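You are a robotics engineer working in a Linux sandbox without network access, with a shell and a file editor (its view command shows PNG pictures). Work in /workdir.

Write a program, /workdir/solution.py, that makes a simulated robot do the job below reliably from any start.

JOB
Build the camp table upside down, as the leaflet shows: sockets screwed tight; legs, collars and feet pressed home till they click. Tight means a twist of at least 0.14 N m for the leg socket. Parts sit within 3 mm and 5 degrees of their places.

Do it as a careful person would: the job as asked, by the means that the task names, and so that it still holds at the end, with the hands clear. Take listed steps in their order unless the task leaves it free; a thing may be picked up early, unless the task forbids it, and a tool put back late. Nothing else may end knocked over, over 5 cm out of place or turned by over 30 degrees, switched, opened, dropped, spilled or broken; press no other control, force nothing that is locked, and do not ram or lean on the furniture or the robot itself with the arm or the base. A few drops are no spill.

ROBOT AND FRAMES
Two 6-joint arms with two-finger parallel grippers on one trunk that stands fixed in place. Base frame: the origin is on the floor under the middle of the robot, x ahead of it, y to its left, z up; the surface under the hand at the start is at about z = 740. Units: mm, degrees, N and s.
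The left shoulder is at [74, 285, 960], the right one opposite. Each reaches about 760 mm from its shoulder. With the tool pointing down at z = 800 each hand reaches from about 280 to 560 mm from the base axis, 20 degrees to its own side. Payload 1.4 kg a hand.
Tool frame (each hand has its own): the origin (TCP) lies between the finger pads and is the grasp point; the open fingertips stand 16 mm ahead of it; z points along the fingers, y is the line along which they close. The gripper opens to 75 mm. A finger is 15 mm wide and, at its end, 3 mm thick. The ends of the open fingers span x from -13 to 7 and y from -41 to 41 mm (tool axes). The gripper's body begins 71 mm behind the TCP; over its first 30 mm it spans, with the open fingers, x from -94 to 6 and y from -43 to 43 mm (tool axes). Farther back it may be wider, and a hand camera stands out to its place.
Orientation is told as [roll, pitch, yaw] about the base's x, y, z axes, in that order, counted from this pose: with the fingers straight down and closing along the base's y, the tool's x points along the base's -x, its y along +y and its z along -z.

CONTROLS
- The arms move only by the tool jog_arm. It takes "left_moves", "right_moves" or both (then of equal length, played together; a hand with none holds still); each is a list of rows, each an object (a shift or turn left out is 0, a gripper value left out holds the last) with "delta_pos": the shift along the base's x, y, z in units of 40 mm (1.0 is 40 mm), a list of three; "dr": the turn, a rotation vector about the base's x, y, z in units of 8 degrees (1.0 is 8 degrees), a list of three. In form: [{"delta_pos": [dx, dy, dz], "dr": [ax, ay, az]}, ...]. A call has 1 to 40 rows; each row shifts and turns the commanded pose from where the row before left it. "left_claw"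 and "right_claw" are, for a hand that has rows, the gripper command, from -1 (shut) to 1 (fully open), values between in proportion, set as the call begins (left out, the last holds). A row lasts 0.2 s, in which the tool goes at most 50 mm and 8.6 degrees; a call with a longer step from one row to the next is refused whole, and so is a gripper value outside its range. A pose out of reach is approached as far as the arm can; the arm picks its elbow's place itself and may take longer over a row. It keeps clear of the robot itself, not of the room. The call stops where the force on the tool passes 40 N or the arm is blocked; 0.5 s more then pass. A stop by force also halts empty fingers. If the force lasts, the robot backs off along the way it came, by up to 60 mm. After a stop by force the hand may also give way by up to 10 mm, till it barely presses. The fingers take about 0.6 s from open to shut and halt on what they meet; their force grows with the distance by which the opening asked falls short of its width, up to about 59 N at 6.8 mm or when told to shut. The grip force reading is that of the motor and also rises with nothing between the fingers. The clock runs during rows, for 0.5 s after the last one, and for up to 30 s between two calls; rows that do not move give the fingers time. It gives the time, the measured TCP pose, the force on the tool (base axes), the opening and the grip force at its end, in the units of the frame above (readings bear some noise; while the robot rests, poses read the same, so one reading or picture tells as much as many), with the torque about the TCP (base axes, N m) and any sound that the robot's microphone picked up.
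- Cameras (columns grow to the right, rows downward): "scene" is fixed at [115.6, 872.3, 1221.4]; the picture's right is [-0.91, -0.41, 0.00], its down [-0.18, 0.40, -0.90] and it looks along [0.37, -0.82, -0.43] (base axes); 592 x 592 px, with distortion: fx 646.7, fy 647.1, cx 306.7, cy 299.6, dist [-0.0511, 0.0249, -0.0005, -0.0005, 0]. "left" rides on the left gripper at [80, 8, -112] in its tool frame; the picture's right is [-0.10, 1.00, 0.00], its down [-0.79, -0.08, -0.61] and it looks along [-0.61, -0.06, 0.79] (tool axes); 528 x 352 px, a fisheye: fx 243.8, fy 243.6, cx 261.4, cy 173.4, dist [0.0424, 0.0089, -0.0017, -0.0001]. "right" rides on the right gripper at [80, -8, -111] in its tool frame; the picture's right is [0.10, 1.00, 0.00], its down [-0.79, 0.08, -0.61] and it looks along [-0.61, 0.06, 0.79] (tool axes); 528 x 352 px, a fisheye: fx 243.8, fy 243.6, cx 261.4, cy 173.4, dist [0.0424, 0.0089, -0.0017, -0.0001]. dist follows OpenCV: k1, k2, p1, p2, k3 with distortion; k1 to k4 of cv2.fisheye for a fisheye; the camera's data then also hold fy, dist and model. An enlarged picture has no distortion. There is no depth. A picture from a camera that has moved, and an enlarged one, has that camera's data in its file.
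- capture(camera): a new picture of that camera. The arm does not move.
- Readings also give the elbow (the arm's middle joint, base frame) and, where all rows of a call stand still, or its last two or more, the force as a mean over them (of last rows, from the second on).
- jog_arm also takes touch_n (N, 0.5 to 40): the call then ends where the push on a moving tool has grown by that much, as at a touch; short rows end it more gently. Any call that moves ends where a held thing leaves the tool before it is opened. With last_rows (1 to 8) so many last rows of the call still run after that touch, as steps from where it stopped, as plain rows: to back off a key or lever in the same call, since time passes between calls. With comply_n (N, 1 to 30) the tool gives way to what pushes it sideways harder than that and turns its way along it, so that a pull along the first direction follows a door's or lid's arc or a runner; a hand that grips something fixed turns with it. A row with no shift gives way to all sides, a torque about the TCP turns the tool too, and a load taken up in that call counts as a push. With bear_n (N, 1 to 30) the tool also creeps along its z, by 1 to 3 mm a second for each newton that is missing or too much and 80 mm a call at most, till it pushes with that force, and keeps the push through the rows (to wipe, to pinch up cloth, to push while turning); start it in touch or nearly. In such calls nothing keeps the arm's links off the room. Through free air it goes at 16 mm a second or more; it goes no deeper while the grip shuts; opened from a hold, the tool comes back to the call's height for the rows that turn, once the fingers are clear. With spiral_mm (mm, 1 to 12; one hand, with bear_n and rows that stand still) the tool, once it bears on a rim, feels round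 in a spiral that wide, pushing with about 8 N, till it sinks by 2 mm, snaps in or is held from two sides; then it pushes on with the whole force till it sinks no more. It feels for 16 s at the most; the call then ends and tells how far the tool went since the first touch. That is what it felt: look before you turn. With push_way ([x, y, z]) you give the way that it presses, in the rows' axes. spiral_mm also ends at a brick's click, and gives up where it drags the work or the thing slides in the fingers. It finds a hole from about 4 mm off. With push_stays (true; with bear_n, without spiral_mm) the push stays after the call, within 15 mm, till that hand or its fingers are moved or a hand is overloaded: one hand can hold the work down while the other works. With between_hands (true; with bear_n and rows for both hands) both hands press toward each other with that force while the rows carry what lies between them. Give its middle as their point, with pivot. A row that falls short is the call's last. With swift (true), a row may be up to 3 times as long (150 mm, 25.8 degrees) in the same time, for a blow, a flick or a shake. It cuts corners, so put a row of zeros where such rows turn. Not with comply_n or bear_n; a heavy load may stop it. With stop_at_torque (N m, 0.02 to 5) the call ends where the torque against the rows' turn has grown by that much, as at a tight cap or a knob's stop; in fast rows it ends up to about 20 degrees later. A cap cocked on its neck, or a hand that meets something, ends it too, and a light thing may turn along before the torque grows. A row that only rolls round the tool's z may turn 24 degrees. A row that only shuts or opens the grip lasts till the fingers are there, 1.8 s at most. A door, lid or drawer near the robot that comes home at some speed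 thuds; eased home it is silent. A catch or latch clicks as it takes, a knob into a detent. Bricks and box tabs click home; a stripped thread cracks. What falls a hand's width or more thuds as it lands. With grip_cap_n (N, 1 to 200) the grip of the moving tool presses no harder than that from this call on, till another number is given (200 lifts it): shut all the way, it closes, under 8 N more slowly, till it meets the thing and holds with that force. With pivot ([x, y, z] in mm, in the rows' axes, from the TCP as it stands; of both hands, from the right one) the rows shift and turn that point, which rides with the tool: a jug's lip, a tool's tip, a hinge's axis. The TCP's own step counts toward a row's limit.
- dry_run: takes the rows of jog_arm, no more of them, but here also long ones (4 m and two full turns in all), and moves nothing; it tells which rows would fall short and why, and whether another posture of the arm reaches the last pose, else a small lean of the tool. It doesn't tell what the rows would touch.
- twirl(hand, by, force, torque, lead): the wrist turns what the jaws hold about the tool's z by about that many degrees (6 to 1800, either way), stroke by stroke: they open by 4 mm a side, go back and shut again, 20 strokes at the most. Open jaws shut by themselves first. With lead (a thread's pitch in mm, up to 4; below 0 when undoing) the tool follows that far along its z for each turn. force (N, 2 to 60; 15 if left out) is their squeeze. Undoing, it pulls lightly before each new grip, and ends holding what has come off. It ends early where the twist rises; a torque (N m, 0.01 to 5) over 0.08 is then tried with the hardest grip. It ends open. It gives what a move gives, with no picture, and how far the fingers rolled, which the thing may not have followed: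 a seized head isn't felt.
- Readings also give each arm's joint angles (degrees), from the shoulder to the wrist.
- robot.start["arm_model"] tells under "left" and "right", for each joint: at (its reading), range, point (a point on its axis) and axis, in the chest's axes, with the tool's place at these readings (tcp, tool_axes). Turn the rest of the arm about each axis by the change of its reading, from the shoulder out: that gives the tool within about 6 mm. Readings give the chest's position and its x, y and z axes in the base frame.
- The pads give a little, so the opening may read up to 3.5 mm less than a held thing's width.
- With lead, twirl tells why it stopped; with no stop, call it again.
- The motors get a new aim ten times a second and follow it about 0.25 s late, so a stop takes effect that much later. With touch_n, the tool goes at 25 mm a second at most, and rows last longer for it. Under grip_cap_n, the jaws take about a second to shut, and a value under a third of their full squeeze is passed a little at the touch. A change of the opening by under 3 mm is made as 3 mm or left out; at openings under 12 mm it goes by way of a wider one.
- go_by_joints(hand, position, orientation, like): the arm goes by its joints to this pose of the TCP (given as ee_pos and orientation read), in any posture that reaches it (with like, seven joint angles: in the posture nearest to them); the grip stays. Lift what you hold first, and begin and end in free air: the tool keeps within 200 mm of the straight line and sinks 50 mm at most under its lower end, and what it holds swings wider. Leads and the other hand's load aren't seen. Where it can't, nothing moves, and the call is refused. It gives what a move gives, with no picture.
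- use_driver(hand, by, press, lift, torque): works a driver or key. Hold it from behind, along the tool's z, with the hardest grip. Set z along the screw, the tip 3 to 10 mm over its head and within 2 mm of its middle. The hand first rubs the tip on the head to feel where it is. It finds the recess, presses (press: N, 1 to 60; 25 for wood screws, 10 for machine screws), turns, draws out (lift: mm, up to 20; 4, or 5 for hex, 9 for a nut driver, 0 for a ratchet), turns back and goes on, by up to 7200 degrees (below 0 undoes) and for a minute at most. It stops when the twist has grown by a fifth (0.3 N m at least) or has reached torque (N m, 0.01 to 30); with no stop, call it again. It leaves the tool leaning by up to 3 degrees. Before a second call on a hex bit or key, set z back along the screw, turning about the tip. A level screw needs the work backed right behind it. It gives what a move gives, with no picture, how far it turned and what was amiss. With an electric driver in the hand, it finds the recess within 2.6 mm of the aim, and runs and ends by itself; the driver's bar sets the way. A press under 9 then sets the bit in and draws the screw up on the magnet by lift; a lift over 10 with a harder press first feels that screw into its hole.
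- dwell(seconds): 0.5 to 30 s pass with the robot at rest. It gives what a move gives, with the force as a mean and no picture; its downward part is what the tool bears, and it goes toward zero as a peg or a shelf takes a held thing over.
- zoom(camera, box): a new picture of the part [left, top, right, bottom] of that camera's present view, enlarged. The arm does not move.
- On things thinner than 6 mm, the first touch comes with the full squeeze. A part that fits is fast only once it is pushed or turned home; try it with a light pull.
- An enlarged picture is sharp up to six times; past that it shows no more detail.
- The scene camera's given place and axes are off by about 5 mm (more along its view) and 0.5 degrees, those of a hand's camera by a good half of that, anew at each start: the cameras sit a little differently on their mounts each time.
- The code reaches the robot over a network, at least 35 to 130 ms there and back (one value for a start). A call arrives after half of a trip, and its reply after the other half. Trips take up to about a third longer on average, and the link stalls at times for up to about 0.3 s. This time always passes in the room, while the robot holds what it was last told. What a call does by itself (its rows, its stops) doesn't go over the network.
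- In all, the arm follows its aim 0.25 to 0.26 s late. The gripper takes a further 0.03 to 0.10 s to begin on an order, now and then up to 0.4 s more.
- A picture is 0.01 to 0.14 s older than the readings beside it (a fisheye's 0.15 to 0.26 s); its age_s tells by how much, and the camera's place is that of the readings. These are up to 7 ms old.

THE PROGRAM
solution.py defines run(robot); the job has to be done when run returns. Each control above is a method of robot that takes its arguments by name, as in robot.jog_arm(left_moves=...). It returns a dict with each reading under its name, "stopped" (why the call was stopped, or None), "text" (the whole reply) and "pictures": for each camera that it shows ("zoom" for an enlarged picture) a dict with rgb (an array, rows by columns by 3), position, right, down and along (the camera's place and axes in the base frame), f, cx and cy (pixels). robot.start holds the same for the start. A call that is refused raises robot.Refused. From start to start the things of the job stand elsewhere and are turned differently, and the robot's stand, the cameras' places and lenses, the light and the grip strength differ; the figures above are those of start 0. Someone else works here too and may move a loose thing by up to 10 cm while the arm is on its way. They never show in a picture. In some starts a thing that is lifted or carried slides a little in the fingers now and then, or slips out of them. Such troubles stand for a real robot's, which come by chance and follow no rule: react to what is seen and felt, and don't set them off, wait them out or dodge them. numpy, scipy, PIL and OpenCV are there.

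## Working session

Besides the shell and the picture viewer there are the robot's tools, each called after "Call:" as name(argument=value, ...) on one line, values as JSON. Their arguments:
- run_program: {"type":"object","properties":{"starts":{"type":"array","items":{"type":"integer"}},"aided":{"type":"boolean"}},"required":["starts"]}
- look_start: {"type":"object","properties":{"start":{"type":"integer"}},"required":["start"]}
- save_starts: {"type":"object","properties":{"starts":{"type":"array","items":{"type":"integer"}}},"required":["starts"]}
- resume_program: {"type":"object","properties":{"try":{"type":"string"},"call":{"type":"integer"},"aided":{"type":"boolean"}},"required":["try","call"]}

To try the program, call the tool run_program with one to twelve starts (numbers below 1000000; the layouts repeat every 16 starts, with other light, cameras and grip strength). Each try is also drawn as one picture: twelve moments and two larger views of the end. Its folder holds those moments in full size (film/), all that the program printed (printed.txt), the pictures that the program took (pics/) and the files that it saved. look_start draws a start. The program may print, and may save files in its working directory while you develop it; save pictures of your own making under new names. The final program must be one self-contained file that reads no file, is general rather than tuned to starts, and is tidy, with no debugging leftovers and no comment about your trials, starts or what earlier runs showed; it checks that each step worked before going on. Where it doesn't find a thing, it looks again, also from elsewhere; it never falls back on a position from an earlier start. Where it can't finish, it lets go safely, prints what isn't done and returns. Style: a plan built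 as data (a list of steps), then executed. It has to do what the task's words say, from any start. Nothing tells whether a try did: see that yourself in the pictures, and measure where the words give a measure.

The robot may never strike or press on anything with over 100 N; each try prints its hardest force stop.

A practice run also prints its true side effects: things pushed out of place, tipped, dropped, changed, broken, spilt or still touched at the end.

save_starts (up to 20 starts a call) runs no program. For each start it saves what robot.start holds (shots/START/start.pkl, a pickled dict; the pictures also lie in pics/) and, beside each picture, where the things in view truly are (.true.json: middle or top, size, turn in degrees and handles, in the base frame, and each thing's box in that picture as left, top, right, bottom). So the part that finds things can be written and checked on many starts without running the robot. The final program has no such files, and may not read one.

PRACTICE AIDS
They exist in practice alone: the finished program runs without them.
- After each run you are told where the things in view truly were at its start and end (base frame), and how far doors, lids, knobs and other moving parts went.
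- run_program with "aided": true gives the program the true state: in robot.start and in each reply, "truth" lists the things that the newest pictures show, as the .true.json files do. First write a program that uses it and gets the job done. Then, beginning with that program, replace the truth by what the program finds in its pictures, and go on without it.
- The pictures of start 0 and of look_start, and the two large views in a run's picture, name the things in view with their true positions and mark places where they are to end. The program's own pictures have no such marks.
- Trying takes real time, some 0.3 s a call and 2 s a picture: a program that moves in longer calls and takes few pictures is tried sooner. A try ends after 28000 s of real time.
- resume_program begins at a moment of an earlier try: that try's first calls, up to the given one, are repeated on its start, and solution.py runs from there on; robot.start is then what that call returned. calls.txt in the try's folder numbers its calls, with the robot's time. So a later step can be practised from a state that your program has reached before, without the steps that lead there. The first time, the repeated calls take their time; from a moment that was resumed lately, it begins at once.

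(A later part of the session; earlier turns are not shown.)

```bash
cd /workdir && cat src/c_vision.py && cat dev/tail.py && cat dev/sub.py
```

```text
# ---------------------------------------------------------------- pictures and edges


def camera_pose(picture):
    u, _, v = np.linalg.svd(np.c_[picture["right"], picture["down"], picture["along"]])
    return pose(u @ v, picture["position"])


class View:
    """A picture, where it was taken from (slack is that place's covariance), and the pixels to ignore."""

    def __init__(self, picture, frame):
        self.lens = {key: value for key, value in picture.items() if key != "rgb"}
        self.frame, self.slack = frame, 1e-4 * np.eye(3)
        self.rgb = picture["rgb"]
        self.image = cv2.GaussianBlur(self.rgb.astype(np.float32), (0, 0), 0.7)
        self.hidden = np.zeros(self.rgb.shape[:2], np.uint8)
        if self.lens.get("model") == "fisheye":
            rows, columns = np.indices(self.hidden.shape)
            self.hidden[np.hypot(columns - self.lens["cx"], rows - self.lens["cy"]) > self.rgb.shape[1] / 2] = 1

    def project(self, points):
        return lens_pixels(self.lens, (np.asarray(points, float) - self.frame[:3, 3]) @ self.frame[:3, :3])

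    def distance(self, point):
        return norm(np.asarray(point) - self.frame[:3, 3])

    def on_level(self, pixels, height):
        """Where the rays through these pixels meet a level plane."""
        rays = lens_rays(self.lens, pixels) @ self.frame[:3, :3].T
        return self.frame[:3, 3] + rays * ((height - self.frame[2, 3]) / np.minimum(rays[..., 2:], -1e-3))

    def sample(self, image, pixels, outside=0):
        grid = np.clip(pixels, -9999, 9999).astype(np.float32)
        return cv2.remap(image, grid[..., 0], grid[..., 1], cv2.INTER_LINEAR,
                         borderMode=cv2.BORDER_CONSTANT, borderValue=outside)

    def sees(self, points):
        return self.sample(self.hidden, self.project(points).reshape(1, -1, 2), 1)[0] == 0

    def hide(self, vertices, margin=0.0):
        """Masks a convex body, grown by a margin in mm."""
        local = (vertices - self.frame[:3, 3]) @ self.frame[:3, :3]
        if self.lens.get("model") == "fisheye":
            a, b = np.triu_indices(len(local[::1 + len(local) // 12]), 1)
            few = local[::1 + len(local) // 12]
            local = np.vstack([local, (few[a] + few[b]) / 2])
        local = local[local[:, 2] > 0.2 * norm(local)]
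        if len(local) > 2:
            pixels = np.clip(lens_pixels(self.lens, local), -5000, 5000)
            hull = cv2.convexHull(np.round(pixels).astype(np.int32))
            cv2.fillConvexPoly(self.hidden, hull, 1)
            grow = int(2 * margin * self.lens["f"] / norm(local).max())
            cv2.polylines(self.hidden, [hull], True, 1, max(1, grow))

    def without(self, pieces, frame, margin):
        """A copy in which a shape is masked."""
        view = copy.copy(self)
        view.hidden = self.hidden.copy()
        for _, vertices in pieces:
            view.hide(carry(frame, vertices), margin)
        return view


def fisheye_gain(k, t):
    return 1 + t**2 * (k[0] + t**2 * (k[1] + t**2 * (k[2] + t**2 * k[3])))


def radial_gain(k, r2):
    return 1 + r2 * (k[0] + r2 * (k[1] + r2 * k[4]))


def lens_pixels(lens, local):
    flat, depth = local[..., :2], local[..., 2:]
    if lens.get("model") == "fisheye":
        t = np.arctan2(norm(flat)[..., None], depth)
        flat = unit(flat) * t * fisheye_gain(lens["dist"], np.minimum(t, 1.6))
    else:
        flat = flat / np.maximum(depth, 1e-3)
        if lens.get("model"):
            flat = flat * radial_gain(lens["dist"], np.minimum(norm(flat)[..., None] ** 2, 1.5))
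    return flat * [lens["f"], lens.get("fy", lens["f"])] + [lens["cx"], lens["cy"]]


def lens_rays(lens, pixels):
    seen = (np.asarray(pixels, float) - [lens["cx"], lens["cy"]]) / [lens["f"], lens.get("fy", lens["f"])]
    flat = seen
    for _ in range(6 if lens.get("model") else 0):
        r = norm(flat)[..., None]
        flat = seen / (fisheye_gain(lens["dist"], r) if lens["model"] == "fisheye" else radial_gain(lens["dist"], r**2))
    r = norm(flat)[..., None]
    if lens.get("model") == "fisheye":
        return np.concatenate([unit(flat) * np.sin(r), np.cos(r)], -1)
    return unit(np.concatenate([flat, np.ones_like(r)], -1))


TINTS = {"green": np.float32([-1, 2, -1]) / 0.14, "mat": np.float32([-1, 0, 1]) / 0.14,
         "blue": np.float32([-1, 0, 1]) / 0.18, "orange": np.float32([1, -1, 0]) / 0.14}


def mixed(colour, weights=np.ones(3, np.float32)):
    return (colour.reshape(-1, 3) @ weights).reshape(colour.shape[:-1])


def tint(colour, material):
    """About 1 or more where a colour is that of the material rather than grey."""
    return mixed(colour, TINTS[material]) / (mixed(colour) + 25)


def greyness(colour):
    """From 0 to 1: how free a colour is of the tints of wood, collars and the top."""
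    return np.clip(3 - 2 * np.maximum(np.abs(tint(colour, "blue")), tint(colour, "green")), 0, 1)


def contrast(material, inside, outside):
    """From 0 to 1: how much a step in colour looks like the rim of this material."""
    if material in TINTS:
        return np.clip(1.25 * (tint(inside, material) - tint(outside, material)) - 0.25, 0, 1)
    steps = np.log((outside + 8) / (inside + 8))
    darker = mixed(steps) / 3
    hue = sum(np.abs(tint(outside, name) - tint(inside, name)) for name in ("green", "blue"))
    if material == "steel":
        value = np.minimum(norm(steps) / 0.4, 0.7) + np.minimum(hue, 0.5)
    elif material == "dark":
        value = (np.maximum(darker, -0.35 * darker) / 0.25 + np.maximum(hue - 0.4, 0)).clip(0, 1) * greyness(inside)
    else:
        value = (np.maximum(darker, darker * (-1 if material == "cap" else -0.3)) / 0.15 + 2 * hue).clip(0, 1) * greyness(inside)
    return np.clip(1.25 * value - 0.25, 0, 1)


@dataclass
class Outline:
    """Points of a model's outline with their outward normals in the picture."""
    points: np.ndarray
    normals: np.ndarray
    materials: np.ndarray

    def only(self, keep):
        return Outline(self.points[keep], self.normals[keep], self.materials[keep])

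    def slopes(self, view, centre):
        """Pixels moved along each normal for a twist of the points about a centre."""
        here = view.project(self.points)
        by_shift = np.stack([np.sum((view.project(self.points + 0.1 * axis) - here) * self.normals, -1)
                             for axis in np.eye(3)], -1) / 0.1
        return np.c_[np.radians(np.cross(self.points - centre, by_shift)), by_shift]


def silhouette(view, pieces, frame, spacing=5.0):
    """The visible outline of a shape made of convex pieces, and the whole rim of a cap that faces the camera."""
    cover = np.zeros_like(view.hidden)
    points, normals, materials = [], [], []
    for material, vertices in pieces:
        corners = carry(frame, vertices)
        pixels = np.clip(view.project(corners), -3000, 3000)
        loop = cv2.convexHull(pixels.astype(np.float32), returnPoints=False)[:, 0]
        cv2.fillConvexPoly(cover, np.round(pixels[loop] * 16).astype(np.int32), 1, shift=4)
        ahead = np.roll(loop, -1)
        run = pixels[ahead] - pixels[loop]
        ends = np.cumsum(norm(run))
        marks = np.arange(min(spacing, ends[-1]) / 2, ends[-1], spacing)
        k = np.searchsorted(ends, marks)
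        back = ((ends[k] - marks) / np.maximum(norm(run[k]), 1e-9))[:, None]
        points.append(corners[ahead[k]] * (1 - back) + corners[loop[k]] * back)
        normals.append(unit(np.c_[run[k, 1], -run[k, 0]]))
        materials += [material] * len(k)
    line = Outline(np.vstack(points), np.vstack(normals), np.array(materials))
    if not len(line.points):
        return line
    beyond = view.project(line.points) + 1.8 * line.normals
    facing = (line.materials == "cap") & (unit(view.frame[:3, 3] - line.points) @ frame[:3, 2] > 0.3)
    return line.only(((view.sample(cover, beyond[None], 1)[0] == 0) | facing) & view.sees(line.points))


def straight_edges(view, frame, runs, spacing):
    """The visible outline of straight edges given as (start, end, outward, material)."""
    points, alongs, outwards, materials = [], [], [], []
    for start, end, outward, material in runs:
        count = int(math.dist(start, end) / spacing) + 1
        points.append(carry(frame, np.linspace(start, end, count)))
        alongs.append(np.tile(frame[:3, :3] @ unit(np.subtract(end, start)), (count, 1)))
        outwards.append(np.tile(frame[:3, :3] @ outward, (count, 1)))
        materials += [material] * count
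    points = np.vstack(points)
    here = view.project(points)
    along = unit(view.project(points + np.vstack(alongs)) - here)
    normals = np.c_[along[:, 1], -along[:, 0]]
    normals *= np.sign(np.sum((view.project(points + np.vstack(outwards)) - here) * normals, -1))[:, None]
    apart = norm(np.diff(here, axis=0, prepend=here[:1] + 99))
    spaced = np.diff(np.floor(np.cumsum(np.minimum(apart, 4)) / 4), prepend=-1) > 0
    return Outline(points, normals, np.array(materials)).only(view.sees(points) & spaced)


def scan(view, line, reach):
    """Edges found along each normal within a reach in pixels: their offsets and strengths."""
    offsets = np.arange(-reach - 4, reach + 5, dtype=float)
    grid = view.project(line.points)[:, None] + line.normals[:, None] * offsets[:, None]
    along = line.normals[:, None, ::-1] * [1, -1]
    colour = sum(view.sample(view.image, grid + step * along) for step in (-1.6, 0, 1.6)) / 3
    blind = maximum_filter1d(view.sample(view.hidden, grid, 1), 7, axis=1)[:, 4:-4]
    slope = norm(gaussian_filter1d(colour, 0.7, axis=1, order=1))
    before, peak, after = slope[:, 3:-5], slope[:, 4:-4], slope[:, 5:-3]
    inside, outside = (colour[:, 1:-7] + colour[:, 2:-6]) / 2, (colour[:, 6:-2] + colour[:, 7:-1]) / 2
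    strength = np.zeros(peak.shape)
    for material in set(line.materials):
        rows = line.materials == material
        strength[rows] = contrast(material, inside[rows], outside[rows])
    strength *= (peak > before) & (peak >= after) & (blind == 0)
    strength *= np.clip(2.5 * peak / (maximum_filter1d(peak, 7, axis=1) + 1e-6) - 1, 0, 1)
    bend = np.minimum(before - 2 * peak + after, -1e-6)
    return offsets[4:-4] + np.clip(0.5 * (before - after) / bend, -0.5, 0.5), strength


def best_guess(slopes, strength, mean, covariance, rng):
    """Cross-entropy search for the change that puts most outline points on an edge."""
    reach = strength.shape[1] // 2
    rows = np.arange(len(slopes))
    weight = np.linalg.inv(covariance)
    centre, spread = mean, covariance
    for _ in range(5):
        blur = max(1.0, 0.25 * math.sqrt(np.mean(np.sum(slopes @ spread * slopes, -1))))
        table = gaussian_filter1d(maximum_filter1d(strength, 1 + 2 * int(blur), axis=1), blur / 2, axis=1)
        guesses = centre + rng.standard_normal((300, len(mean))) @ np.linalg.cholesky(spread).T
        guesses[0] = centre
        columns = np.clip(np.rint(guesses @ slopes.T).astype(int) + reach, 0, 2 * reach)
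        merit = 60 * table[rows, columns].mean(-1) - 0.5 * np.sum((guesses - mean) @ weight * (guesses - mean), -1)
        elite = guesses[np.argsort(-merit)[:15]]
        centre, spread = elite[:5].mean(0), 0.7 * np.cov(elite.T) + 0.2 * spread
    return elite[0]


def align(outlines, covariance, noise, rounds=3, seed=0):
    """Fits a model's parameters to the edges in some pictures.

    outlines(x) lists (view, outline, slopes) for parameters x, whose prior is zero with this
    covariance. Returns x, its covariance, and how well each outline point is matched.
    """
    rng = np.random.default_rng(seed)
    weight = np.linalg.inv(covariance)
    x, final, matched = np.zeros(len(covariance)), covariance, np.zeros(0)
    for turn in range(rounds):
        seen = [entry for entry in outlines(x) if len(entry[2])]
        if not seen:
            return x, covariance, np.zeros(0)
        slopes = np.vstack([entry[2] for entry in seen])
        doubt = covariance * 0.06**turn
        spread = math.sqrt(np.percentile(np.sum(slopes @ doubt * slopes, -1), 80))
        scans = [scan(view, line, int(np.clip(3 * spread, 5, 70))) for view, line, _ in seen]
        offsets, strength = (np.vstack(part) for part in zip(*scans))
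        step = best_guess(slopes, strength, np.zeros(len(x)), doubt, rng) if spread > 1.5 else np.zeros(len(x))
        rows = np.arange(len(slopes))
        for tolerance in (3.0, 2.0, 1.5, 1.0, 1.0):
            closeness = strength * np.exp(-0.5 * ((offsets - (slopes @ step)[:, None]) / tolerance) ** 2)
            k = closeness.argmax(1)
            matched = closeness[rows, k]
            pull = slopes.T * matched / noise**2
            final = np.linalg.inv(pull @ slopes + weight)
            step = final @ (pull @ offsets[rows, k] - weight @ x)
        x = x + step
    return x, final, strength[rows, k] * (np.abs(offsets[rows, k] - slopes @ step) < 2)


@dataclass
class Fit:
    frame: np.ndarray
    covariance: np.ndarray
    matched: np.ndarray

    @property
    def quality(self):
        return float(self.matched.sum() / max(len(self.matched), 12))

    def scatter(self, lever):
        """The covariance, seen from above, of the point that lies at this offset from the pivot in the shape's axes."""
        slopes = np.c_[np.radians(np.cross(np.eye(3), self.frame[:3, :3] @ lever)).T, np.eye(3)][:2]
        return slopes @ self.covariance @ slopes.T


def doubt(turns, shifts, axes=np.eye(3)):
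    """The covariance of a twist, from standard deviations about and along the given axes."""
    both = np.kron(np.eye(2), axes)
    return both @ np.diag(np.r_[np.broadcast_to(turns, 3), np.broadcast_to(shifts, 3)] ** 2.0) @ both.T


def fit_shape(views, pieces, frame, covariance, pivot=(0, 0, 0), rounds=3):
    """Refines the pose of a shape from its silhouettes; the twist is about its pivot point."""
    start, back = frame @ shift(*pivot), shift(*np.negative(pivot))

    def outlines(x):
        entries = []
        for k, view in enumerate(views):
            slack = slice(6 + 3 * k, 9 + 3 * k)
            centred = moved(nudged(start, x[:6]), x[slack])
            line = silhouette(view, pieces, centred @ back)
            slopes = np.zeros((len(line.points), len(x)))
            slopes[:, :6] = line.slopes(view, centred[:3, 3])
            slopes[:, slack] = slopes[:, 3:6]
            entries.append((view, line, slopes))
        return entries

    x, final, matched = align(outlines, block_diag(covariance, *[view.slack for view in views]), 1.5, rounds)
    return Fit(nudged(start, x[:6]) @ back, final[:6, :6], matched)


def best_fit(views, pieces, guesses, covariance):
    """The first good fit from a run of guesses, or else the best."""
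    fits = []
    for frame in guesses:
        fits.append(fit_shape(views, pieces, frame, covariance, rounds=4))
        if fits[-1].quality > 0.72:
            break
    return max(fits, key=lambda fit: fit.quality)


def anchored(view, support, frame):
    """The view, shifted until a shape that it shows is exactly at its pose; None if that isn't seen well."""
< truncated lines 317-322 >
...variance[3:, 3:] + np.diag([0.15, 0.15, 0.9]) ** 2
    return view


def rim_maps(view, material, shrink):
    """For twelve outward directions, how much each pixel of a shrunken picture looks like a rim."""
    small = cv2.resize(view.image, None, fx=1 / shrink, fy=1 / shrink, interpolation=cv2.INTER_AREA)
    blind = cv2.dilate(cv2.resize(view.hidden, small.shape[1::-1], interpolation=cv2.INTER_NEAREST), np.ones((3, 3)))
    grid = np.moveaxis(np.indices(blind.shape, np.float32)[::-1], 0, -1)
    around = [cv2.remap(small, grid + step, None, cv2.INTER_LINEAR, borderMode=cv2.BORDER_REPLICATE)
              for step in RING[::4].astype(np.float32)]
    changes, maps = [norm(around[k] - around[k - 6]) for k in range(6)], []
    for k, outside in enumerate(around):
        sharp = np.clip(2 - 2.2 * changes[(k + 3) % 6] / (changes[k % 6] + 1e-3), 0, 1)
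        spread = cv2.GaussianBlur(cv2.dilate(contrast(material, around[k - 6], outside) * sharp, np.ones((3, 3))), (0, 0), 1.0)
        maps.append(np.where(blind, 0.3, spread))
    return np.array(maps, np.float32)


class Slider:
    """Scores outlines near a point for being slid across a picture, up to a reach in mm."""

    def __init__(self, view, point, reach):
        scale = norm(view.project(point + view.frame[:3, 0]) - view.project(point))
        self.view, self.shrink = view, max(1.0, scale / 1.5)
        self.far, self.maps = int(reach * scale / self.shrink) + 1, {}

    def scores(self, pieces, frame):
        view, shrink, size = self.view, self.shrink, 2 * self.far + 1
        line = silhouette(view, pieces, frame, 2.5 * shrink)
        pixels = np.clip((view.project(line.points) + 0.5) / shrink, 0, np.array(view.hidden.shape[::-1]) / shrink - 2)
        directions = np.rint(np.arctan2(line.normals[:, 1], line.normals[:, 0]) * 6 / math.pi).astype(int)
        scores = np.zeros((size, size), np.float32)
        for material in set(line.materials) - set(self.maps):
            self.maps[material] = np.pad(rim_maps(view, material, shrink), [(0, 0)] + [(self.far,) * 2] * 2, constant_values=0.2)
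        for material, direction, (u, v) in zip(line.materials, directions, pixels.astype(int)):
            scores += self.maps[material][direction, v:v + size, u:u + size]
        return scores / max(len(pixels), 20)


def search(view, guesses, reach):
    """Slides each guess (kind, pose) up to a reach in mm across the picture; lists (score, kind, pose), best first."""
    slider, found = Slider(view, carry(guesses[0][1], SHAPES[guesses[0][0]].middle), reach), []
    for kind, frame in guesses:
        scores, middle = slider.scores(SHAPES[kind].pieces, frame), carry(frame, SHAPES[kind].middle)
        step = (np.array(np.unravel_index(scores.argmax(), scores.shape))[::-1] - slider.far) * slider.shrink
        found.append((scores.max(), kind, moved(frame, view.on_level(view.project(middle) + step, middle[2]) - middle)))
    return sorted(found, key=lambda entry: -entry[0])


def fit_eyes(views, shape, frame):
    """Fits a brace by its eyes, after a wide search: it may have rolled and swung in the fingers."""
    ends = carry(frame, shape.openings + shape.middle)
    sights = [(Slider(view, end, 30), end, pieces) for view in views for end, pieces in zip(ends, shape.eyes)
              if view.sees(end + block((-9,) * 3, (9,) * 3)).any()]
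    rolled = {roll: frame @ shift(*shape.middle) @ spin(EX, roll) @ shift(*-shape.middle) for roll in range(-84, 85, 12)}
    tables = {roll: [slider.scores(pieces, rolled[roll]) for slider, _, pieces in sights] for roll in rolled}
    roll = max(rolled, key=lambda roll: sum(scores.max() for scores in tables[roll]) - 0.012 * math.sqrt(abs(roll)))
    rng, mean, spread = np.random.default_rng(0), np.zeros(6), doubt([0.1, 4.5, 2.5], 3, frame[:3, :3])
    weight = np.linalg.inv(spread)
    for _ in range(4):
        twists = rng.multivariate_normal(mean, spread, 5000)
        merit = -0.02 * np.sum(twists @ weight * twists, -1)
        for (slider, end, _), scores in zip(sights, tables[roll]):
            view, there = slider.view, end + twists[:, 3:] + np.cross(np.radians(twists[:, :3]), end - frame[:3, 3])
            merit += view.sample(scores, (view.project(there) - view.project(end))[None] / slider.shrink + slider.far)[0]
        elite = twists[np.argsort(-merit)[:30]]
        mean, spread = elite.mean(0), 1.5 * np.cov(elite.T) + 0.02 * spread
    start = nudged(rolled[roll], elite[0])
    return fit_shape(views, sum(shape.eyes, []), start, doubt([5, 1.5, 1.5], 2, start[:3, :3]), shape.middle)


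# ================= dev harness
import sys,os,pickle,time,traceback,inspect as _insp
from PIL import Image
np.set_printoptions(precision=1,suppress=True,linewidth=200)
_NAMES={'leg socket':'socket','lock collar':'collar','rubber foot':'foot','table leg':'leg','long brace':'long brace','short brace':'short brace'}
class _Cap(BaseException): pass
class _R:
    def __init__(s,r): s.r=r;s.start=r.start;s.n=0;s.clock=0;s.truth=r.start.get('truth');s.pics=0
    def __getattr__(s,k):
        f=getattr(s.r,k)
        if k=='Refused': return f
        def g(**a):
            if s.n>2600 or time.process_time()>1100: raise _Cap()
            s.n+=1;o=f(**a);k=='jog_arm' and _jog(s,a,o);s.clock=o.get('clock',s.clock);s.pics+=k in('zoom','capture')
            if o.get('truth'): s.truth=o['truth']
            return o
        return g
_G={}
def _jog(s,a,o):
    for h in HANDS:
        if h+'_moves' not in a: continue
        c=_G.setdefault('cmd',{}).get(h)
        if c is None: c=read_pose(o,h)
        else:
            for r in a[h+'_moves']: c=nudged(c,np.r_[np.multiply(r.get('dr',[0,0,0]),8),np.multiply(r.get('delta_pos',[0,0,0]),40)])
        if o['stopped']: c=read_pose(o,h)
        _G['cmd'][h]=c;fr=[x.function for x in _insp.stack(0)[2:7] if x.function not in('g','play','_play2')]
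        open('jog.txt','a').write(f"{s.n} {h} {fr[0]} {len(a[h+'_moves'])} "+' '.join(f'{x:.2f}' for x in np.r_[backward(h,c),backward(h,read_pose(o,h))])+'\n')
def _dump(tag,*a):
    def slim(v):
        if isinstance(v,list): return [slim(x) for x in v]
        if isinstance(v,View): return ('view',cv2.imencode('.png',v.rgb,[cv2.IMWRITE_PNG_COMPRESSION,1])[1],np.packbits(v.hidden),v.lens,v.frame,v.slack)
        return v
    _G['j']=_G.get('j',0)+1;os.makedirs('dump',exist_ok=True);pickle.dump([slim(x) for x in a],open(f"dump/{_G['r'].n:04d}_{_G['j']}_{tag.replace(' ','')}.pkl",'wb'))
def _log(*a): _G['f'].write(f"[{_G['r'].n} {_G['r'].clock:.0f}] "+'  '*_G.get('d',0)+' '.join(str(x) for x in a)+'\n')
def _fmt(x):
    if isinstance(x,Part): return f'<{x.kind} {x.base} {x.slot}>'
    if isinstance(x,Arm): return x.hand
    if isinstance(x,Stance): return f'S{x.frame[:3,3]}t{angle(x.frame[:3,2],UP):.0f}'
    if isinstance(x,Move): return f'M({x.hand} ga{angle(x.pick[:3,2],-UP):.0f}{"+-"[int(x.grasp.frame[0,2]<0)]} w{x.grasp.width} {x.grasp.frame[:3,3]} {_fmt(x.target)})'
    if isinstance(x,np.ndarray): return str(x[:3,3]) if x.shape==(4,4) else str(x) if x.size<8 else '..'
    if isinstance(x,(list,tuple)): return '['+' '.join(map(_fmt,x[:6]))+']'
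    if isinstance(x,float): return f'{x:.2f}'
    if isinstance(x,View): return 'view'
    if isinstance(x,Fit): return f'fit q{x.quality:.2f}'
    if isinstance(x,Step): return f'{x.kind}/{x.slot}'
    return str(x)[:90]
def _trace(cls,name):
    f=getattr(cls,name)
    def g(self,*a,**k):
        _log(name,*map(_fmt,a));_G['d']=_G.get('d',0)+1
        try:
            o=f(self,*a,**k)
            if o is not None and not isinstance(o,(Arm,tuple)): _log('=',_fmt(o))
            return o
        except Setback as e:
            if not getattr(e,'said',0): _log('SETBACK',e);e.said=1
            raise
        finally: _G['d']-=1
    setattr(cls,name,g)
def _pic(v,lines,tag):
    im=np.clip(v.rgb*(150/max(np.percentile(v.rgb,80),40)),0,255).astype(np.uint8)
    cs,_=cv2.findContours(v.hidden,cv2.RETR_LIST,cv2.CHAIN_APPROX_NONE);cv2.drawContours(im,cs,-1,(255,255,0),1)
    for l in lines:
        for u in v.project(l.points): cv2.circle(im,(int(round(u[0])),int(round(u[1]))),1,(255,0,0),-1)
    os.makedirs('dbg',exist_ok=True);Image.fromarray(im).save(f"dbg/{_G['r'].n:04d}_{tag.replace(' ','')}.jpg",quality=88)
_fit=fit_shape
def fit_shape(views,pieces,frame,cov,pivot=(0,0,0),*a,**k):
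    f=_fit(views,pieces,frame,cov,pivot,*a,**k);kind=next((n for n,s in SHAPES.items() if s.pieces is pieces),'x');who=sys._getframe(1+(sys._getframe(1).f_code.co_name=='best_fit')).f_code.co_name
    if any(fr.function=='identify' for fr in _insp.stack(0)[1:6]) or any(fr.function=='fit_eyes' for fr in _insp.stack(0)[1:6]): return f
    if any(fr.function=='refit' for fr in _insp.stack(0)[1:5]): return f
    _dump(who+'_'+kind,views,kind,frame,cov,pivot)
    _log('fit',kind,carry(f.frame,pivot),f'tilt {angle(f.frame[:3,2],UP):.1f} q{f.quality:.2f} n{len(f.matched)} moved',twist_between(frame@shift(*pivot),f.frame@shift(*pivot)))
    if who in('gauge',): _log('  sd',np.sqrt(np.diag(f.covariance))*10,'eyes',*[(v.frame[:3,3]-f.frame[:3,3]).round() for v in views])
    _G['i']=_G.get('i',0)+1
    for k,v in enumerate(views): _pic(v,[silhouette(v,pieces,f.frame)],f"{who}_{kind}_{_G['i']}_{k}")
    return f
_fe=fit_eyes
def fit_eyes(views,shape,frame):
    f=_fe(views,shape,frame);kind=next(n for n,s in SHAPES.items() if s is shape)
    _dump('gauge_'+kind,views,kind,frame,None,(0,0,0))
    _log('EYES',kind,f.frame[:3,3],f'tilt {angle(f.frame[:3,2],UP):.1f} q{f.quality:.2f} views {len(views)} moved',twist_between(frame,f.frame),'sd',[np.sqrt(np.linalg.eigvalsh(f.scatter(o))) for o in shape.openings])
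    _G['i']=_G.get('i',0)+1
    for k,v in enumerate(views): _pic(v,[silhouette(v,shape.pieces,f.frame)],f"gauge_{kind}_{_G['i']}_{k}")
    return f
_ident=identify
def identify(world,view,point,kinds):
    kind,f=_ident(world,view,point,kinds);_log('identify',point,kinds,'->',kind,carry(f.frame,SHAPES[kind].middle),f'tilt {angle(f.frame[:3,2],UP):.0f} q{f.quality:.2f}')
    _pic(view,[silhouette(view,SHAPES[kind].pieces,f.frame)],'id_'+kind);return kind,f
_refit=refit
def refit(world,view,part):
    F=world.frame(part);f=_refit(world,view,part);k=part.kind;m=shift(*SHAPES[k].middle)
    _log('refit',k,carry(f.frame,SHAPES[k].middle),f'tilt {angle(f.frame[:3,2],UP):.1f} q{f.quality:.2f} v{shown(view,k,f.frame):.1f} moved',twist_between(F@m,f.frame@m))
    _dump('refit_'+k,view,k,F,copy.deepcopy(vars(world.belief)),part.slot);_pic(view,[silhouette(view,SHAPES[k].pieces,f.frame)],'refit_'+k);return f
_route=route
def route(world,part,goals):
    t=time.process_time();m=_route(world,part,goals);_log('route',part.kind,world.middle(part),_fmt(m),f'{time.process_time()-t:.0f}s');return m
_obs=Belief.observe
def _observe(self,view,hand,joints,fixed=()):
    rel=lambda:inverse(self.top)@self.tool(hand,joints);a=rel();b4=copy.deepcopy(vars(self));s4=self.state;o=_obs(self,view,hand,joints)
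    if self.state is s4: o=f'IGNORED {o}' and (_log('obs ignored'),_dump('obs',view,b4,hand,joints),_pic(view,[straight_edges(view,self.top,rim_runs(TOP_HALF,14,TOP_THICK,'green'),5)],'obs'),o)[-1]
    _log('obs',hand[0],'zoom' if fixed else '',o,'tool/top moved',twist_between(a,rel()),'top',self.value('top'),'board',self.value('board'))
    if fixed or not o: _pic(view,[silhouette(view,p,self.top@pl) for p,pl in fixed]+[straight_edges(view,self.top,rim_runs(TOP_HALF,14,TOP_THICK,'green'),5)],'obs')
    return o
Belief.observe=_observe
_play=Arm.play
def _play2(self,aims,rest=1,**o):
    try: _play(self,aims,rest,**o)
    finally:
        r=self.reply;h=self.hand;who=sys._getframe(1).f_code.co_name
        extra=[l for l in r['text'].split('\n') if not l.startswith(('left_','right_','chest','clock')) and l.strip() and 'joints allow' not in l and 'stops so far' not in l]
        F=np.array(r[h+'_force'])
        if who not in('settle','slide','follow') or extra or norm(F)>6:
            _log('.',who,self.tool[:3,3],'lag',twist_between(self.reading,self.aim),'F',F,'Mz',r[h+'_moment'][2],'w',r[h+'_grip_width'],*[e[:330] for e in extra])
Arm.play=_play2
for _n,_f in list(vars(Builder).items()):
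    if callable(_f) and _n[0]!='_' and not _insp.isgeneratorfunction(_f) and _n not in('other','watch','look','close_up','missing','part_at','goals','drive','park','travel','hold_of','back_off','nearer_arm','attempt','left_on','carry_out','build'): _trace(Builder,_n)
for _n in('lower','seek','press','drag'): _trace(Arm,_n)
def _save(b,name):
    st={k:v for k,v in vars(b).items() if k not in('link','arms','world','belief')};st['reply_']=b.link.reply
    st['n_']=_G['r'].n;st['k_']=_G.get('k',0)
    pickle.dump((vars(b.belief),[vars(p) for p in b.world.parts],st,{h:{k:v for k,v in vars(a).items() if k not in('link','belief','grasp')} for h,a in b.arms.items()},_G['start']),open(f'{name}.pkl','wb'));_log('CHECKPOINT',name,'pics',_G['r'].pics,'cpu',round(time.process_time()))
_perform=Builder.perform
def _perform2(self,step):
    _G['k']=k=PLAN.index(step)
    _G['c']=c=_G.get('c',-1)+1;_save(self,f'cp{c:02d}')
    return _perform(self,step)
Builder.perform=_perform2
_run=run
def run(robot):
    _G['f']=sys.stdout=open('out.txt','w',buffering=1);r=_G['r']=_R(robot);_G['start']={k:v for k,v in robot.start.items() if k!='truth'}
    try:
        if not RESUME: _run(r)
        else:
            bel,parts,st,arms,start=pickle.load(open(RESUME,'rb'));r.start=_G['start']=start;b=Builder(r);vars(b.belief).update(bel);b.world.parts=[p for p in b.world.parts if p.kind in('cup','stud') and not any(q['kind']=='cup' for q in parts)]+[Part(**p) for p in parts];vars(b).update(st)
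            for h in HANDS: vars(b.arms[h]).update({k:v for k,v in arms[h].items() if k in('aim','lead')})
            b.link.reply={**st.get('reply_',{}),**robot.start}
            r.n=st.get('n_',0)
            b.build([s for s in PLAN[:UNTIL] if not getattr(b.world.fitted(s.kind,s.slot),'done',0)])
            if not UNTIL: b.finish(PLAN)
            _save(b,'cp99')
    except _Cap: _log('CAPPED')
    except Exception: _log('CRASH',''.join(traceback.format_exc().splitlines(True)[-9:]))
    _log('END pics',r.pics,'cpu',round(time.process_time()))
def _attempt(self,action,*a):
    try: action(*a)
    except Setback as e: _log('FAILED',getattr(action,'__name__',''),*map(_fmt,a),e);return False
    except Exception:
        _log('CRASH',''.join(traceback.format_exc().splitlines(True)[-9:]));return False
    return True
Builder.attempt=_attempt
ATTEMPTS=4
def sub(f,a,b,n=1):
    p='/workdir/src/'+f if not f.startswith('/') else f
    s=open(p).read();assert s.count(a)>=1,(f,a);assert n==0 or s.count(a)==1,('multi',f,a);open(p,'w').write(s.replace(a,b))
def subfn(f,start,end,new):
    """replace from the text 'start' up to (not including) the text 'end'"""
    p='/workdir/src/'+f;s=open(p).read();i=s.index(start);j=s.index(end,i+1) if end else len(s);open(p,'w').write(s[:i]+new+s[j:])
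```

```bash
cd /workdir && cat src/a_geo.py && cat dev/lib.py build.py dev/o && ls dev runs | head -150
```

```text
"""Builds the camp table upside down: sockets, legs, braces, collars and feet.

The hand cameras calibrate the arms against the board and the table top, and measure every
part before it is gripped, in the fingers and where it ends up. A small planner picks hand,
grip and path, and sets a part down in between where one grip can't do the move.
Lengths are in mm, angles in degrees, poses are 4x4 matrices in the robot's base frame.
"""
import contextlib
import copy
import functools
import itertools
import math
import re
from dataclasses import dataclass, field, replace

import cv2
import numpy as np
from scipy.linalg import block_diag
from scipy.ndimage import gaussian_filter1d, maximum_filter1d
from scipy.sparse.csgraph import dijkstra
from scipy.spatial.distance import cdist
from scipy.spatial.transform import Rotation

cv2.setNumThreads(1)


class Setback(Exception):
    """An attempt didn't work out; looking again and retrying may help."""


class Outdated(Setback):
    """A closer look has shown that a move needs planning anew."""


class Stopped(Setback):
    """The robot ended a move early."""


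# ---------------------------------------------------------------- rigid motion

EX, EY, UP = np.eye(3)


def norm(v):
    return np.sqrt(np.einsum("...i,...i", v, v))


def unit(v):
    v = np.asarray(v, float)
    return v / np.maximum(norm(v), 1e-12)[..., None]


def rotation(vector):
    return Rotation.from_rotvec(vector, degrees=True).as_matrix()


def rotvec(matrix):
    return Rotation.from_matrix(matrix).as_rotvec(degrees=True)


def pose(turn=np.eye(3), at=(0, 0, 0)):
    turn, at = np.asarray(turn, float), np.asarray(at, float)
    out = np.zeros(np.broadcast_shapes(turn.shape[:-2], at.shape[:-1]) + (4, 4))
    out[..., :3, :3], out[..., :3, 3], out[..., 3, 3] = turn, at, 1
    return out


def shift(x=0.0, y=0.0, z=0.0):
    return pose(at=(x, y, z))


def spin(axis, degrees):
    return pose(rotation(np.multiply.outer(np.asarray(degrees, float), axis)))


def inverse(frame):
    back = np.swapaxes(frame[..., :3, :3], -1, -2)
    return pose(back, -(back @ frame[..., :3, 3:])[..., 0])


def carry(frame, points):
    return np.asarray(points, float) @ frame[:3, :3].T + frame[:3, 3]


def moved(frame, by):
    return pose(frame[..., :3, :3], frame[..., :3, 3] + by)


def nudged(frame, twist):
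    """Turns a frame about its own origin and shifts it, both in base axes."""
    return pose(rotation(twist[:3]) @ frame[:3, :3], frame[:3, 3] + twist[3:])


def swung(frame, pivot, degrees):
    """Turns a frame about the upright through a point."""
    return pose(at=pivot) @ spin(UP, degrees) @ moved(frame, -pivot)


def twist_between(start, end):
    turn = rotvec(end[..., :3, :3] @ np.swapaxes(start[..., :3, :3], -1, -2))
    return np.concatenate([turn, end[..., :3, 3] - start[..., :3, 3]], -1)


def angle(a, b):
    return np.degrees(np.arccos(np.clip(np.sum(unit(a) * unit(b), -1), -1, 1)))


def pointing(heading, tilt, at):
    """A tool pose: fingers down, then tilted toward the heading."""
    return pose(at=at) @ spin(UP, heading) @ spin(EY, 180 - np.asarray(tilt, float))


# ---------------------------------------------------------------- arm kinematics

HANDS = ("left", "right")
SIDE = {"left": -1.0, "right": 1.0}
MOUNT = {"left": np.array([60.0, 300.0, 960.0]), "right": np.array([60.0, -300.0, 960.0])}
SHOULDER, UPPER_ARM, FOREARM, WRIST = 20.0, 264.0, math.hypot(245, 60), 74.0
FOREARM_BEND = math.atan2(60, 245)
TOOL_OFFSET, TOOL_LENGTH = 44.0, 166.3
JOINT_LOW = np.array([-148.0, -88.0, 22.0, -88.0, 2.0, -118.0])
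JOINT_HIGH = np.array([148.0, 118.0, 175.0, 88.0, 178.0, 118.0])
JOINT_FRICTION = np.array([0.13, 0.33, 0.25, 0.26, 0.26, 0.15])
JOINT_STIFFNESS = np.array([80.0, 80.0, 80.0, 10.0, 10.0, 10.0])


def chain(hand, joints):
    """Tool pose, and a point on each joint's axis with that axis."""
    q = np.radians(joints)[..., None]
    side = SIDE[hand]
    yaw = side * q[..., 0, :]
    out = np.cos(yaw) * EX + np.sin(yaw) * EY
    across = np.cos(yaw) * EY - np.sin(yaw) * EX

    def leaning(t):
        return np.sin(t) * out + np.cos(t) * UP

    pitch = q[..., 1, :] + q[..., 2, :] + q[..., 3, :]
    mount = MOUNT[hand] + 0 * out
    shoulder = mount + SHOULDER * out
    elbow = shoulder + UPPER_ARM * leaning(q[..., 1, :])
    wrist = elbow + FOREARM * leaning(q[..., 1, :] + q[..., 2, :] - FOREARM_BEND)
    cross = wrist + WRIST * leaning(pitch)
    back = leaning(pitch + math.pi / 2)
    sway, roll = side * (math.pi / 2 - q[..., 4, :]), side * q[..., 5, :]
    z = np.cos(sway) * leaning(pitch) + np.sin(sway) * across
    x = np.cos(roll) * back + np.sin(roll) * np.cross(z, back)
    tool = pose(np.stack([x, np.cross(z, x), z], -1), cross + TOOL_LENGTH * z + TOOL_OFFSET * x)
    points = np.stack([mount, shoulder, elbow, wrist, cross, cross], -2)
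    axes = np.stack([side * UP + 0 * out, across, across, across, side * back, side * z], -2)
    return tool, points, axes


def forward(hand, joints):
    return chain(hand, joints)[0]


def backward(hand, tool):
    """Joint angles for tool poses; they lie outside the limits where a pose is out of reach."""
    side = SIDE[hand]
    x, z = tool[..., :3, 0], tool[..., :3, 2]
    cross = tool[..., :3, 3] - TOOL_LENGTH * z - TOOL_OFFSET * x - MOUNT[hand]
    out = unit(cross * [1, 1, 0])
    sway = np.arcsin(np.clip(np.sum(z * np.cross(UP, out), -1), -1, 1))
    pitch = np.arctan2(np.sum(z * out, -1), z[..., 2]) % (2 * math.pi)
    far = np.sum(cross * out, -1) - SHOULDER - WRIST * np.sin(pitch)
    high = cross[..., 2] - WRIST * np.cos(pitch)
    cosine = (far**2 + high**2 - UPPER_ARM**2 - FOREARM**2) / (2 * UPPER_ARM * FOREARM)
    bend = np.arccos(np.clip(cosine, -1, 1))
    lift = np.arctan2(far, high) - np.arctan2(FOREARM * np.sin(bend), UPPER_ARM + FOREARM * np.cos(bend))
    back = np.cos(pitch)[..., None] * out - np.sin(pitch)[..., None] * UP
    roll = np.arctan2(np.sum(x * np.cross(z, back), -1), np.sum(x * back, -1))
    elbow = bend + FOREARM_BEND
    return np.degrees(np.stack([side * np.arctan2(out[..., 1], out[..., 0]), lift, elbow,
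                                pitch - lift - elbow, math.pi / 2 - side * sway, side * roll], -1))


def joint_room(joints):
    """Degrees left to the nearest joint limit."""
    return np.minimum(joints - JOINT_LOW, JOINT_HIGH - joints).min(-1)


def wind_up(hand, joints, force):
    """How far the soft joints must be aimed beyond where they stand to exert a force with the fingers."""
    tool, points, axes = chain(hand, joints)
    torques = np.sum(axes * np.cross((tool[..., None, :3, 3] - points) / 1000, force), -1)
    return np.degrees(torques / JOINT_STIFFNESS)


def lag(hand, joints, force):
    """How many mm the fingers stay behind their aim, along any base axis, while they press down with a force."""
    return np.abs(forward(hand, joints + wind_up(hand, joints, -force * UP)) - forward(hand, joints))[..., :3, 3].max(-1)


def weight_torques(hand, joints):
    """Rough gravity load (N m) on the shoulder, the elbow and the two wrist joints."""
    tool, points, axes = chain(hand, joints)
    masses = np.triu(np.tile([1.0, 0.9, 0.75, 0.7], (4, 1)))
    ends = np.concatenate([points[..., 2:5, :], points[..., 4:5, :] + 140 * tool[..., None, :3, 2]], -2)
    levers = masses @ ((points[..., 1:5, :] + ends) / 2) - masses.sum(1)[:, None] * points[..., 1:5, :]
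    return np.sum(np.cross(levers, -9.81e-3 * UP) * axes[..., 1:5, :], -1)


import glob,os
_src=os.environ.get('SRC','/workdir/src')
for _f in sorted(glob.glob(_src+'/[a-z]_*.py')): exec(compile(open(_f).read(),_f,'exec'),globals())
np.set_printoptions(precision=2,suppress=True,linewidth=170)

import pickle
def undump(p):
    def fat(v):
        if isinstance(v,list): return [fat(x) for x in v]
        if isinstance(v,tuple) and len(v) and isinstance(v[0],str) and v[0]=='view':
            rgb=cv2.imdecode(v[1],1);w=View(dict(v[3],rgb=rgb),v[4]);w.hidden=np.unpackbits(v[2])[:w.hidden.size].reshape(w.hidden.shape).copy();w.slack=v[5];return w
        return v
    return fat(pickle.load(open(p,'rb')))
def draw(v,lines,path=None):
    from PIL import Image
    im=np.clip(v.rgb*(150/max(np.percentile(v.rgb,80),40)),0,255).astype(np.uint8)
    cs,_=cv2.findContours(v.hidden,cv2.RETR_LIST,cv2.CHAIN_APPROX_NONE);cv2.drawContours(im,cs,-1,(255,255,0),1)
    for l in lines:
        for u in v.project(l.points): cv2.circle(im,(int(round(u[0])),int(round(u[1]))),1,(255,0,0),-1)
    if path: Image.fromarray(im).save(path)
    return im
class _Fake:
    def __init__(s,start): s.start=start
def load(cp):
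    bel,parts,st,arms,start=pickle.load(open('/workdir/runs/'+cp,'rb'));b=Builder(_Fake(start));vars(b.belief).update(bel);b.world.parts=[Part(**p) for p in parts];vars(b).update(st)
    b.link.reply=st.get('reply_',start)
    return b
def setq(b,h,q):
    T=forward(h,np.array(q,float));a=b.link;a.reply=dict(a.reply)
    a.reply[h+'_ee_pos']=T[:3,3];a.reply[h+'_orientation']=Rotation.from_matrix(T[:3,:3]@np.diag([-1.,1,-1])).as_euler('xyz',degrees=True)
"""build.py | build.py dev [run/cp.pkl [until]] [x=dev/file.py]"""
import glob,sys
s=''.join(open(f).read().rstrip('\n')+'\n\n\n' for f in sorted(glob.glob('/workdir/src/[a-z]_*.py'))).rstrip('\n')+'\n'
x=[a[2:] for a in sys.argv if a.startswith('x=')];A=[a for a in sys.argv if not a.startswith('x=')]
if len(A)>1:
    res=A[2] if len(A)>2 else None;until=int(A[3]) if len(A)>3 else None
    s+=open('/workdir/dev/tail.py').read()+f"RESUME={res and '/workdir/runs/'+res!r};UNTIL={until}\n"
    for f in x: s+=open(f).read()
    if res: print([l for l in open('/workdir/runs/'+res.split('/')[0]+'/out.txt') if 'CHECKPOINT '+res.split('/')[1][:-4]+' ' in l])
compile(s,'s','exec');open('/workdir/solution.py','w').write(s)
#!/bin/bash
# usage: o run [from] [to] [all]
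f=/workdir/runs/$1/out.txt
awk -v a=${2:-0} -v b=${3:-999999} '{n=substr($1,2)+0; if($1 ~ /^\[/) cur=n; if(cur>=a && cur<=b) print}' $f | { if [ -z "$4" ]; then grep -v -e ' obs ' -e ' \. ' -e 'relocate' -e 'measure_hold' -e 'hover ' -e '  = ' -e ' release' -e 'survey \[' -e 'inspect '; else cat; fi; } | sed -e 's/  */ /g' | cut -c1-${W:-190}
dev:
TT.pkl
__pycache__
base.py
cam.py
dbg.py
fake.py
fingers.py
fiterr.py
jog.py
kin.py
lib.py
lint.py
loc0.py
loc005.pkl
mv.py
o
prof.py
replay.py
s1.py
s2.py
s3.py
s4.py
s5.py
s6.py
s7.py
s8.py
stiff.py
sub.py
t1.py
t10.py
t11.py
t12.py
t13.py
t14.py
t15.py
t2.py
t20.py
t21.py
t22.py
t23.py
t24.py
t25.py
t26.py
t3.py
t4.py
t5.py
t6.py
t7.py
t8.py
t9.py
tail.py
u1.py
u2.py
u3.py
u4.py
u5.py
v1.py
v2.py
v3.py
w1.py
w2.py
x1.py
x2.py
x3.py
x4.py
x5.py
xp.py
z006.pkl

runs:
027_start16
027_start17
027_start18
027_start19
027_start20
027_start21
027_start24
027_start25
027_start27
027_start28
027_start29
027_start30
028_start32
028_start33
028_start34
028_start35
028_start36
028_start37
028_start38
028_start39
028_start40
028_start41
028_start42
028_start43
029_start0
029_start11
030_start44
030_start45
030_start46
030_start47
030_start48
030_start49
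030_start50
030_start51
030_start52
030_start53
030_start54
030_start55
031_start56
031_start57
031_start58
031_start59
031_start60
031_start61
031_start62
031_start63
031_start64
031_start65
031_start66
031_start67
```

```bash
cd /workdir && grep -E "FAILED|CRASH|CAPPED|END|Not done|built" runs/031_start*/out.txt | sed -e 's/runs.031_//' -e 's/.out.txt//' -e 's/  */ /g' | cut -c1-170
```

```text
start56:[1159 1926] FAILED _perform2 foot/3 something is in the right hand's way
start56:[1169 1936] FAILED g right something is in the right hand's way
start56:[1282 2064] FAILED _perform2 foot/2 the foot didn't go on
start56:[1303 2104] FAILED _perform2 foot/3 the left arm was stopped: stopped in row 8 (left hand): the held thing left the tool; the commanded pose is now the measured o
start56:[1327 2136] FAILED _perform2 foot/2 a foot isn't where it should be
start56:[1389 2233] FAILED _perform2 foot/2 the right arm was stopped: stopped in row 7 (right hand): the held thing left the tool; the commanded pose is now the measured
start56:[1401 2247] FAILED g right a foot isn't where it should be
start56:The table is built.
start56:[1466 2347] END pics 367 cpu 357
start57:[586 1173] FAILED _perform2 socket/3 the left fingers didn't close on the part as they should
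start57:[1210 2082] FAILED _perform2 foot/0 a foot isn't where it should be
start57:The table is built.
start57:[1344 2283] END pics 337 cpu 332
start58:The table is built.
start58:[1325 2091] END pics 304 cpu 272
start59:[844 1536] FAILED _perform2 long brace/0 the long brace is stuck on the legs
start59:[889 1606] FAILED _perform2 long brace/2 the long brace is stuck on the legs
start59:[901 1630] FAILED _perform2 long brace/2 a pose is out of the right arm's reach
start59:[1227 2095] FAILED _perform2 foot/1 the foot didn't click
start59:[1341 2241] FAILED _perform2 foot/0 the foot didn't go on
start59:[1435 2371] FAILED _perform2 foot/1 a foot isn't where it should be
start59:[1490 2462] FAILED _perform2 foot/1 no foot can be reached
start59:[1492 2462] FAILED _perform2 foot/1 no foot can be reached
start59:Not done: foot at corner 1
start59:[1493 2470] END pics 368 cpu 389
start62:[69 156] FAILED g [<collar board None>] the collar needs another grip where it lies now
start62:[1004 2062] FAILED _perform2 collar/0 the collar didn't click
start62:The table is built.
start62:[1286 2531] END pics 305 cpu 302
start63:[77 185] FAILED _perform2 socket/1 the socket can't be put there as it is held
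start63:[491 954] FAILED _perform2 socket/1 the socket can't be put there as it is held
start63:[1214 2060] FAILED _perform2 foot/0 a foot isn't where it should be
start63:The table is built.
start63:[1342 2255] END pics 315 cpu 295
start64:[104 294] FAILED _perform2 socket/1 the socket can't be put there as it is held
start64:The table is built.
start64:[1306 2604] END pics 314 cpu 299
start66:[85 144] FAILED _perform2 socket/1 the socket can't be put there as it is held
start66:[1198 1934] FAILED _perform2 foot/3 a pose is out of the right arm's reach
start66:The table is built.
start66:[1307 2080] END pics 294 cpu 261
start67:[75 154] FAILED _perform2 socket/1 something is in the right hand's way
start67:[1159 1838] FAILED _perform2 collar/2 no collar can be reached
start67:[1161 1838] FAILED _perform2 collar/2 no collar can be reached
start67:[1163 1838] FAILED _perform2 collar/2 no collar can be reached
start67:[1169 1880] FAILED _perform2 collar/2 no collar can be reached
start67:Not done: collar at corner 2, foot at corner 1, foot at corner 0, foot at corner 3, foot at corner 2
start67:[1170 1917] END pics 288 cpu 375
```

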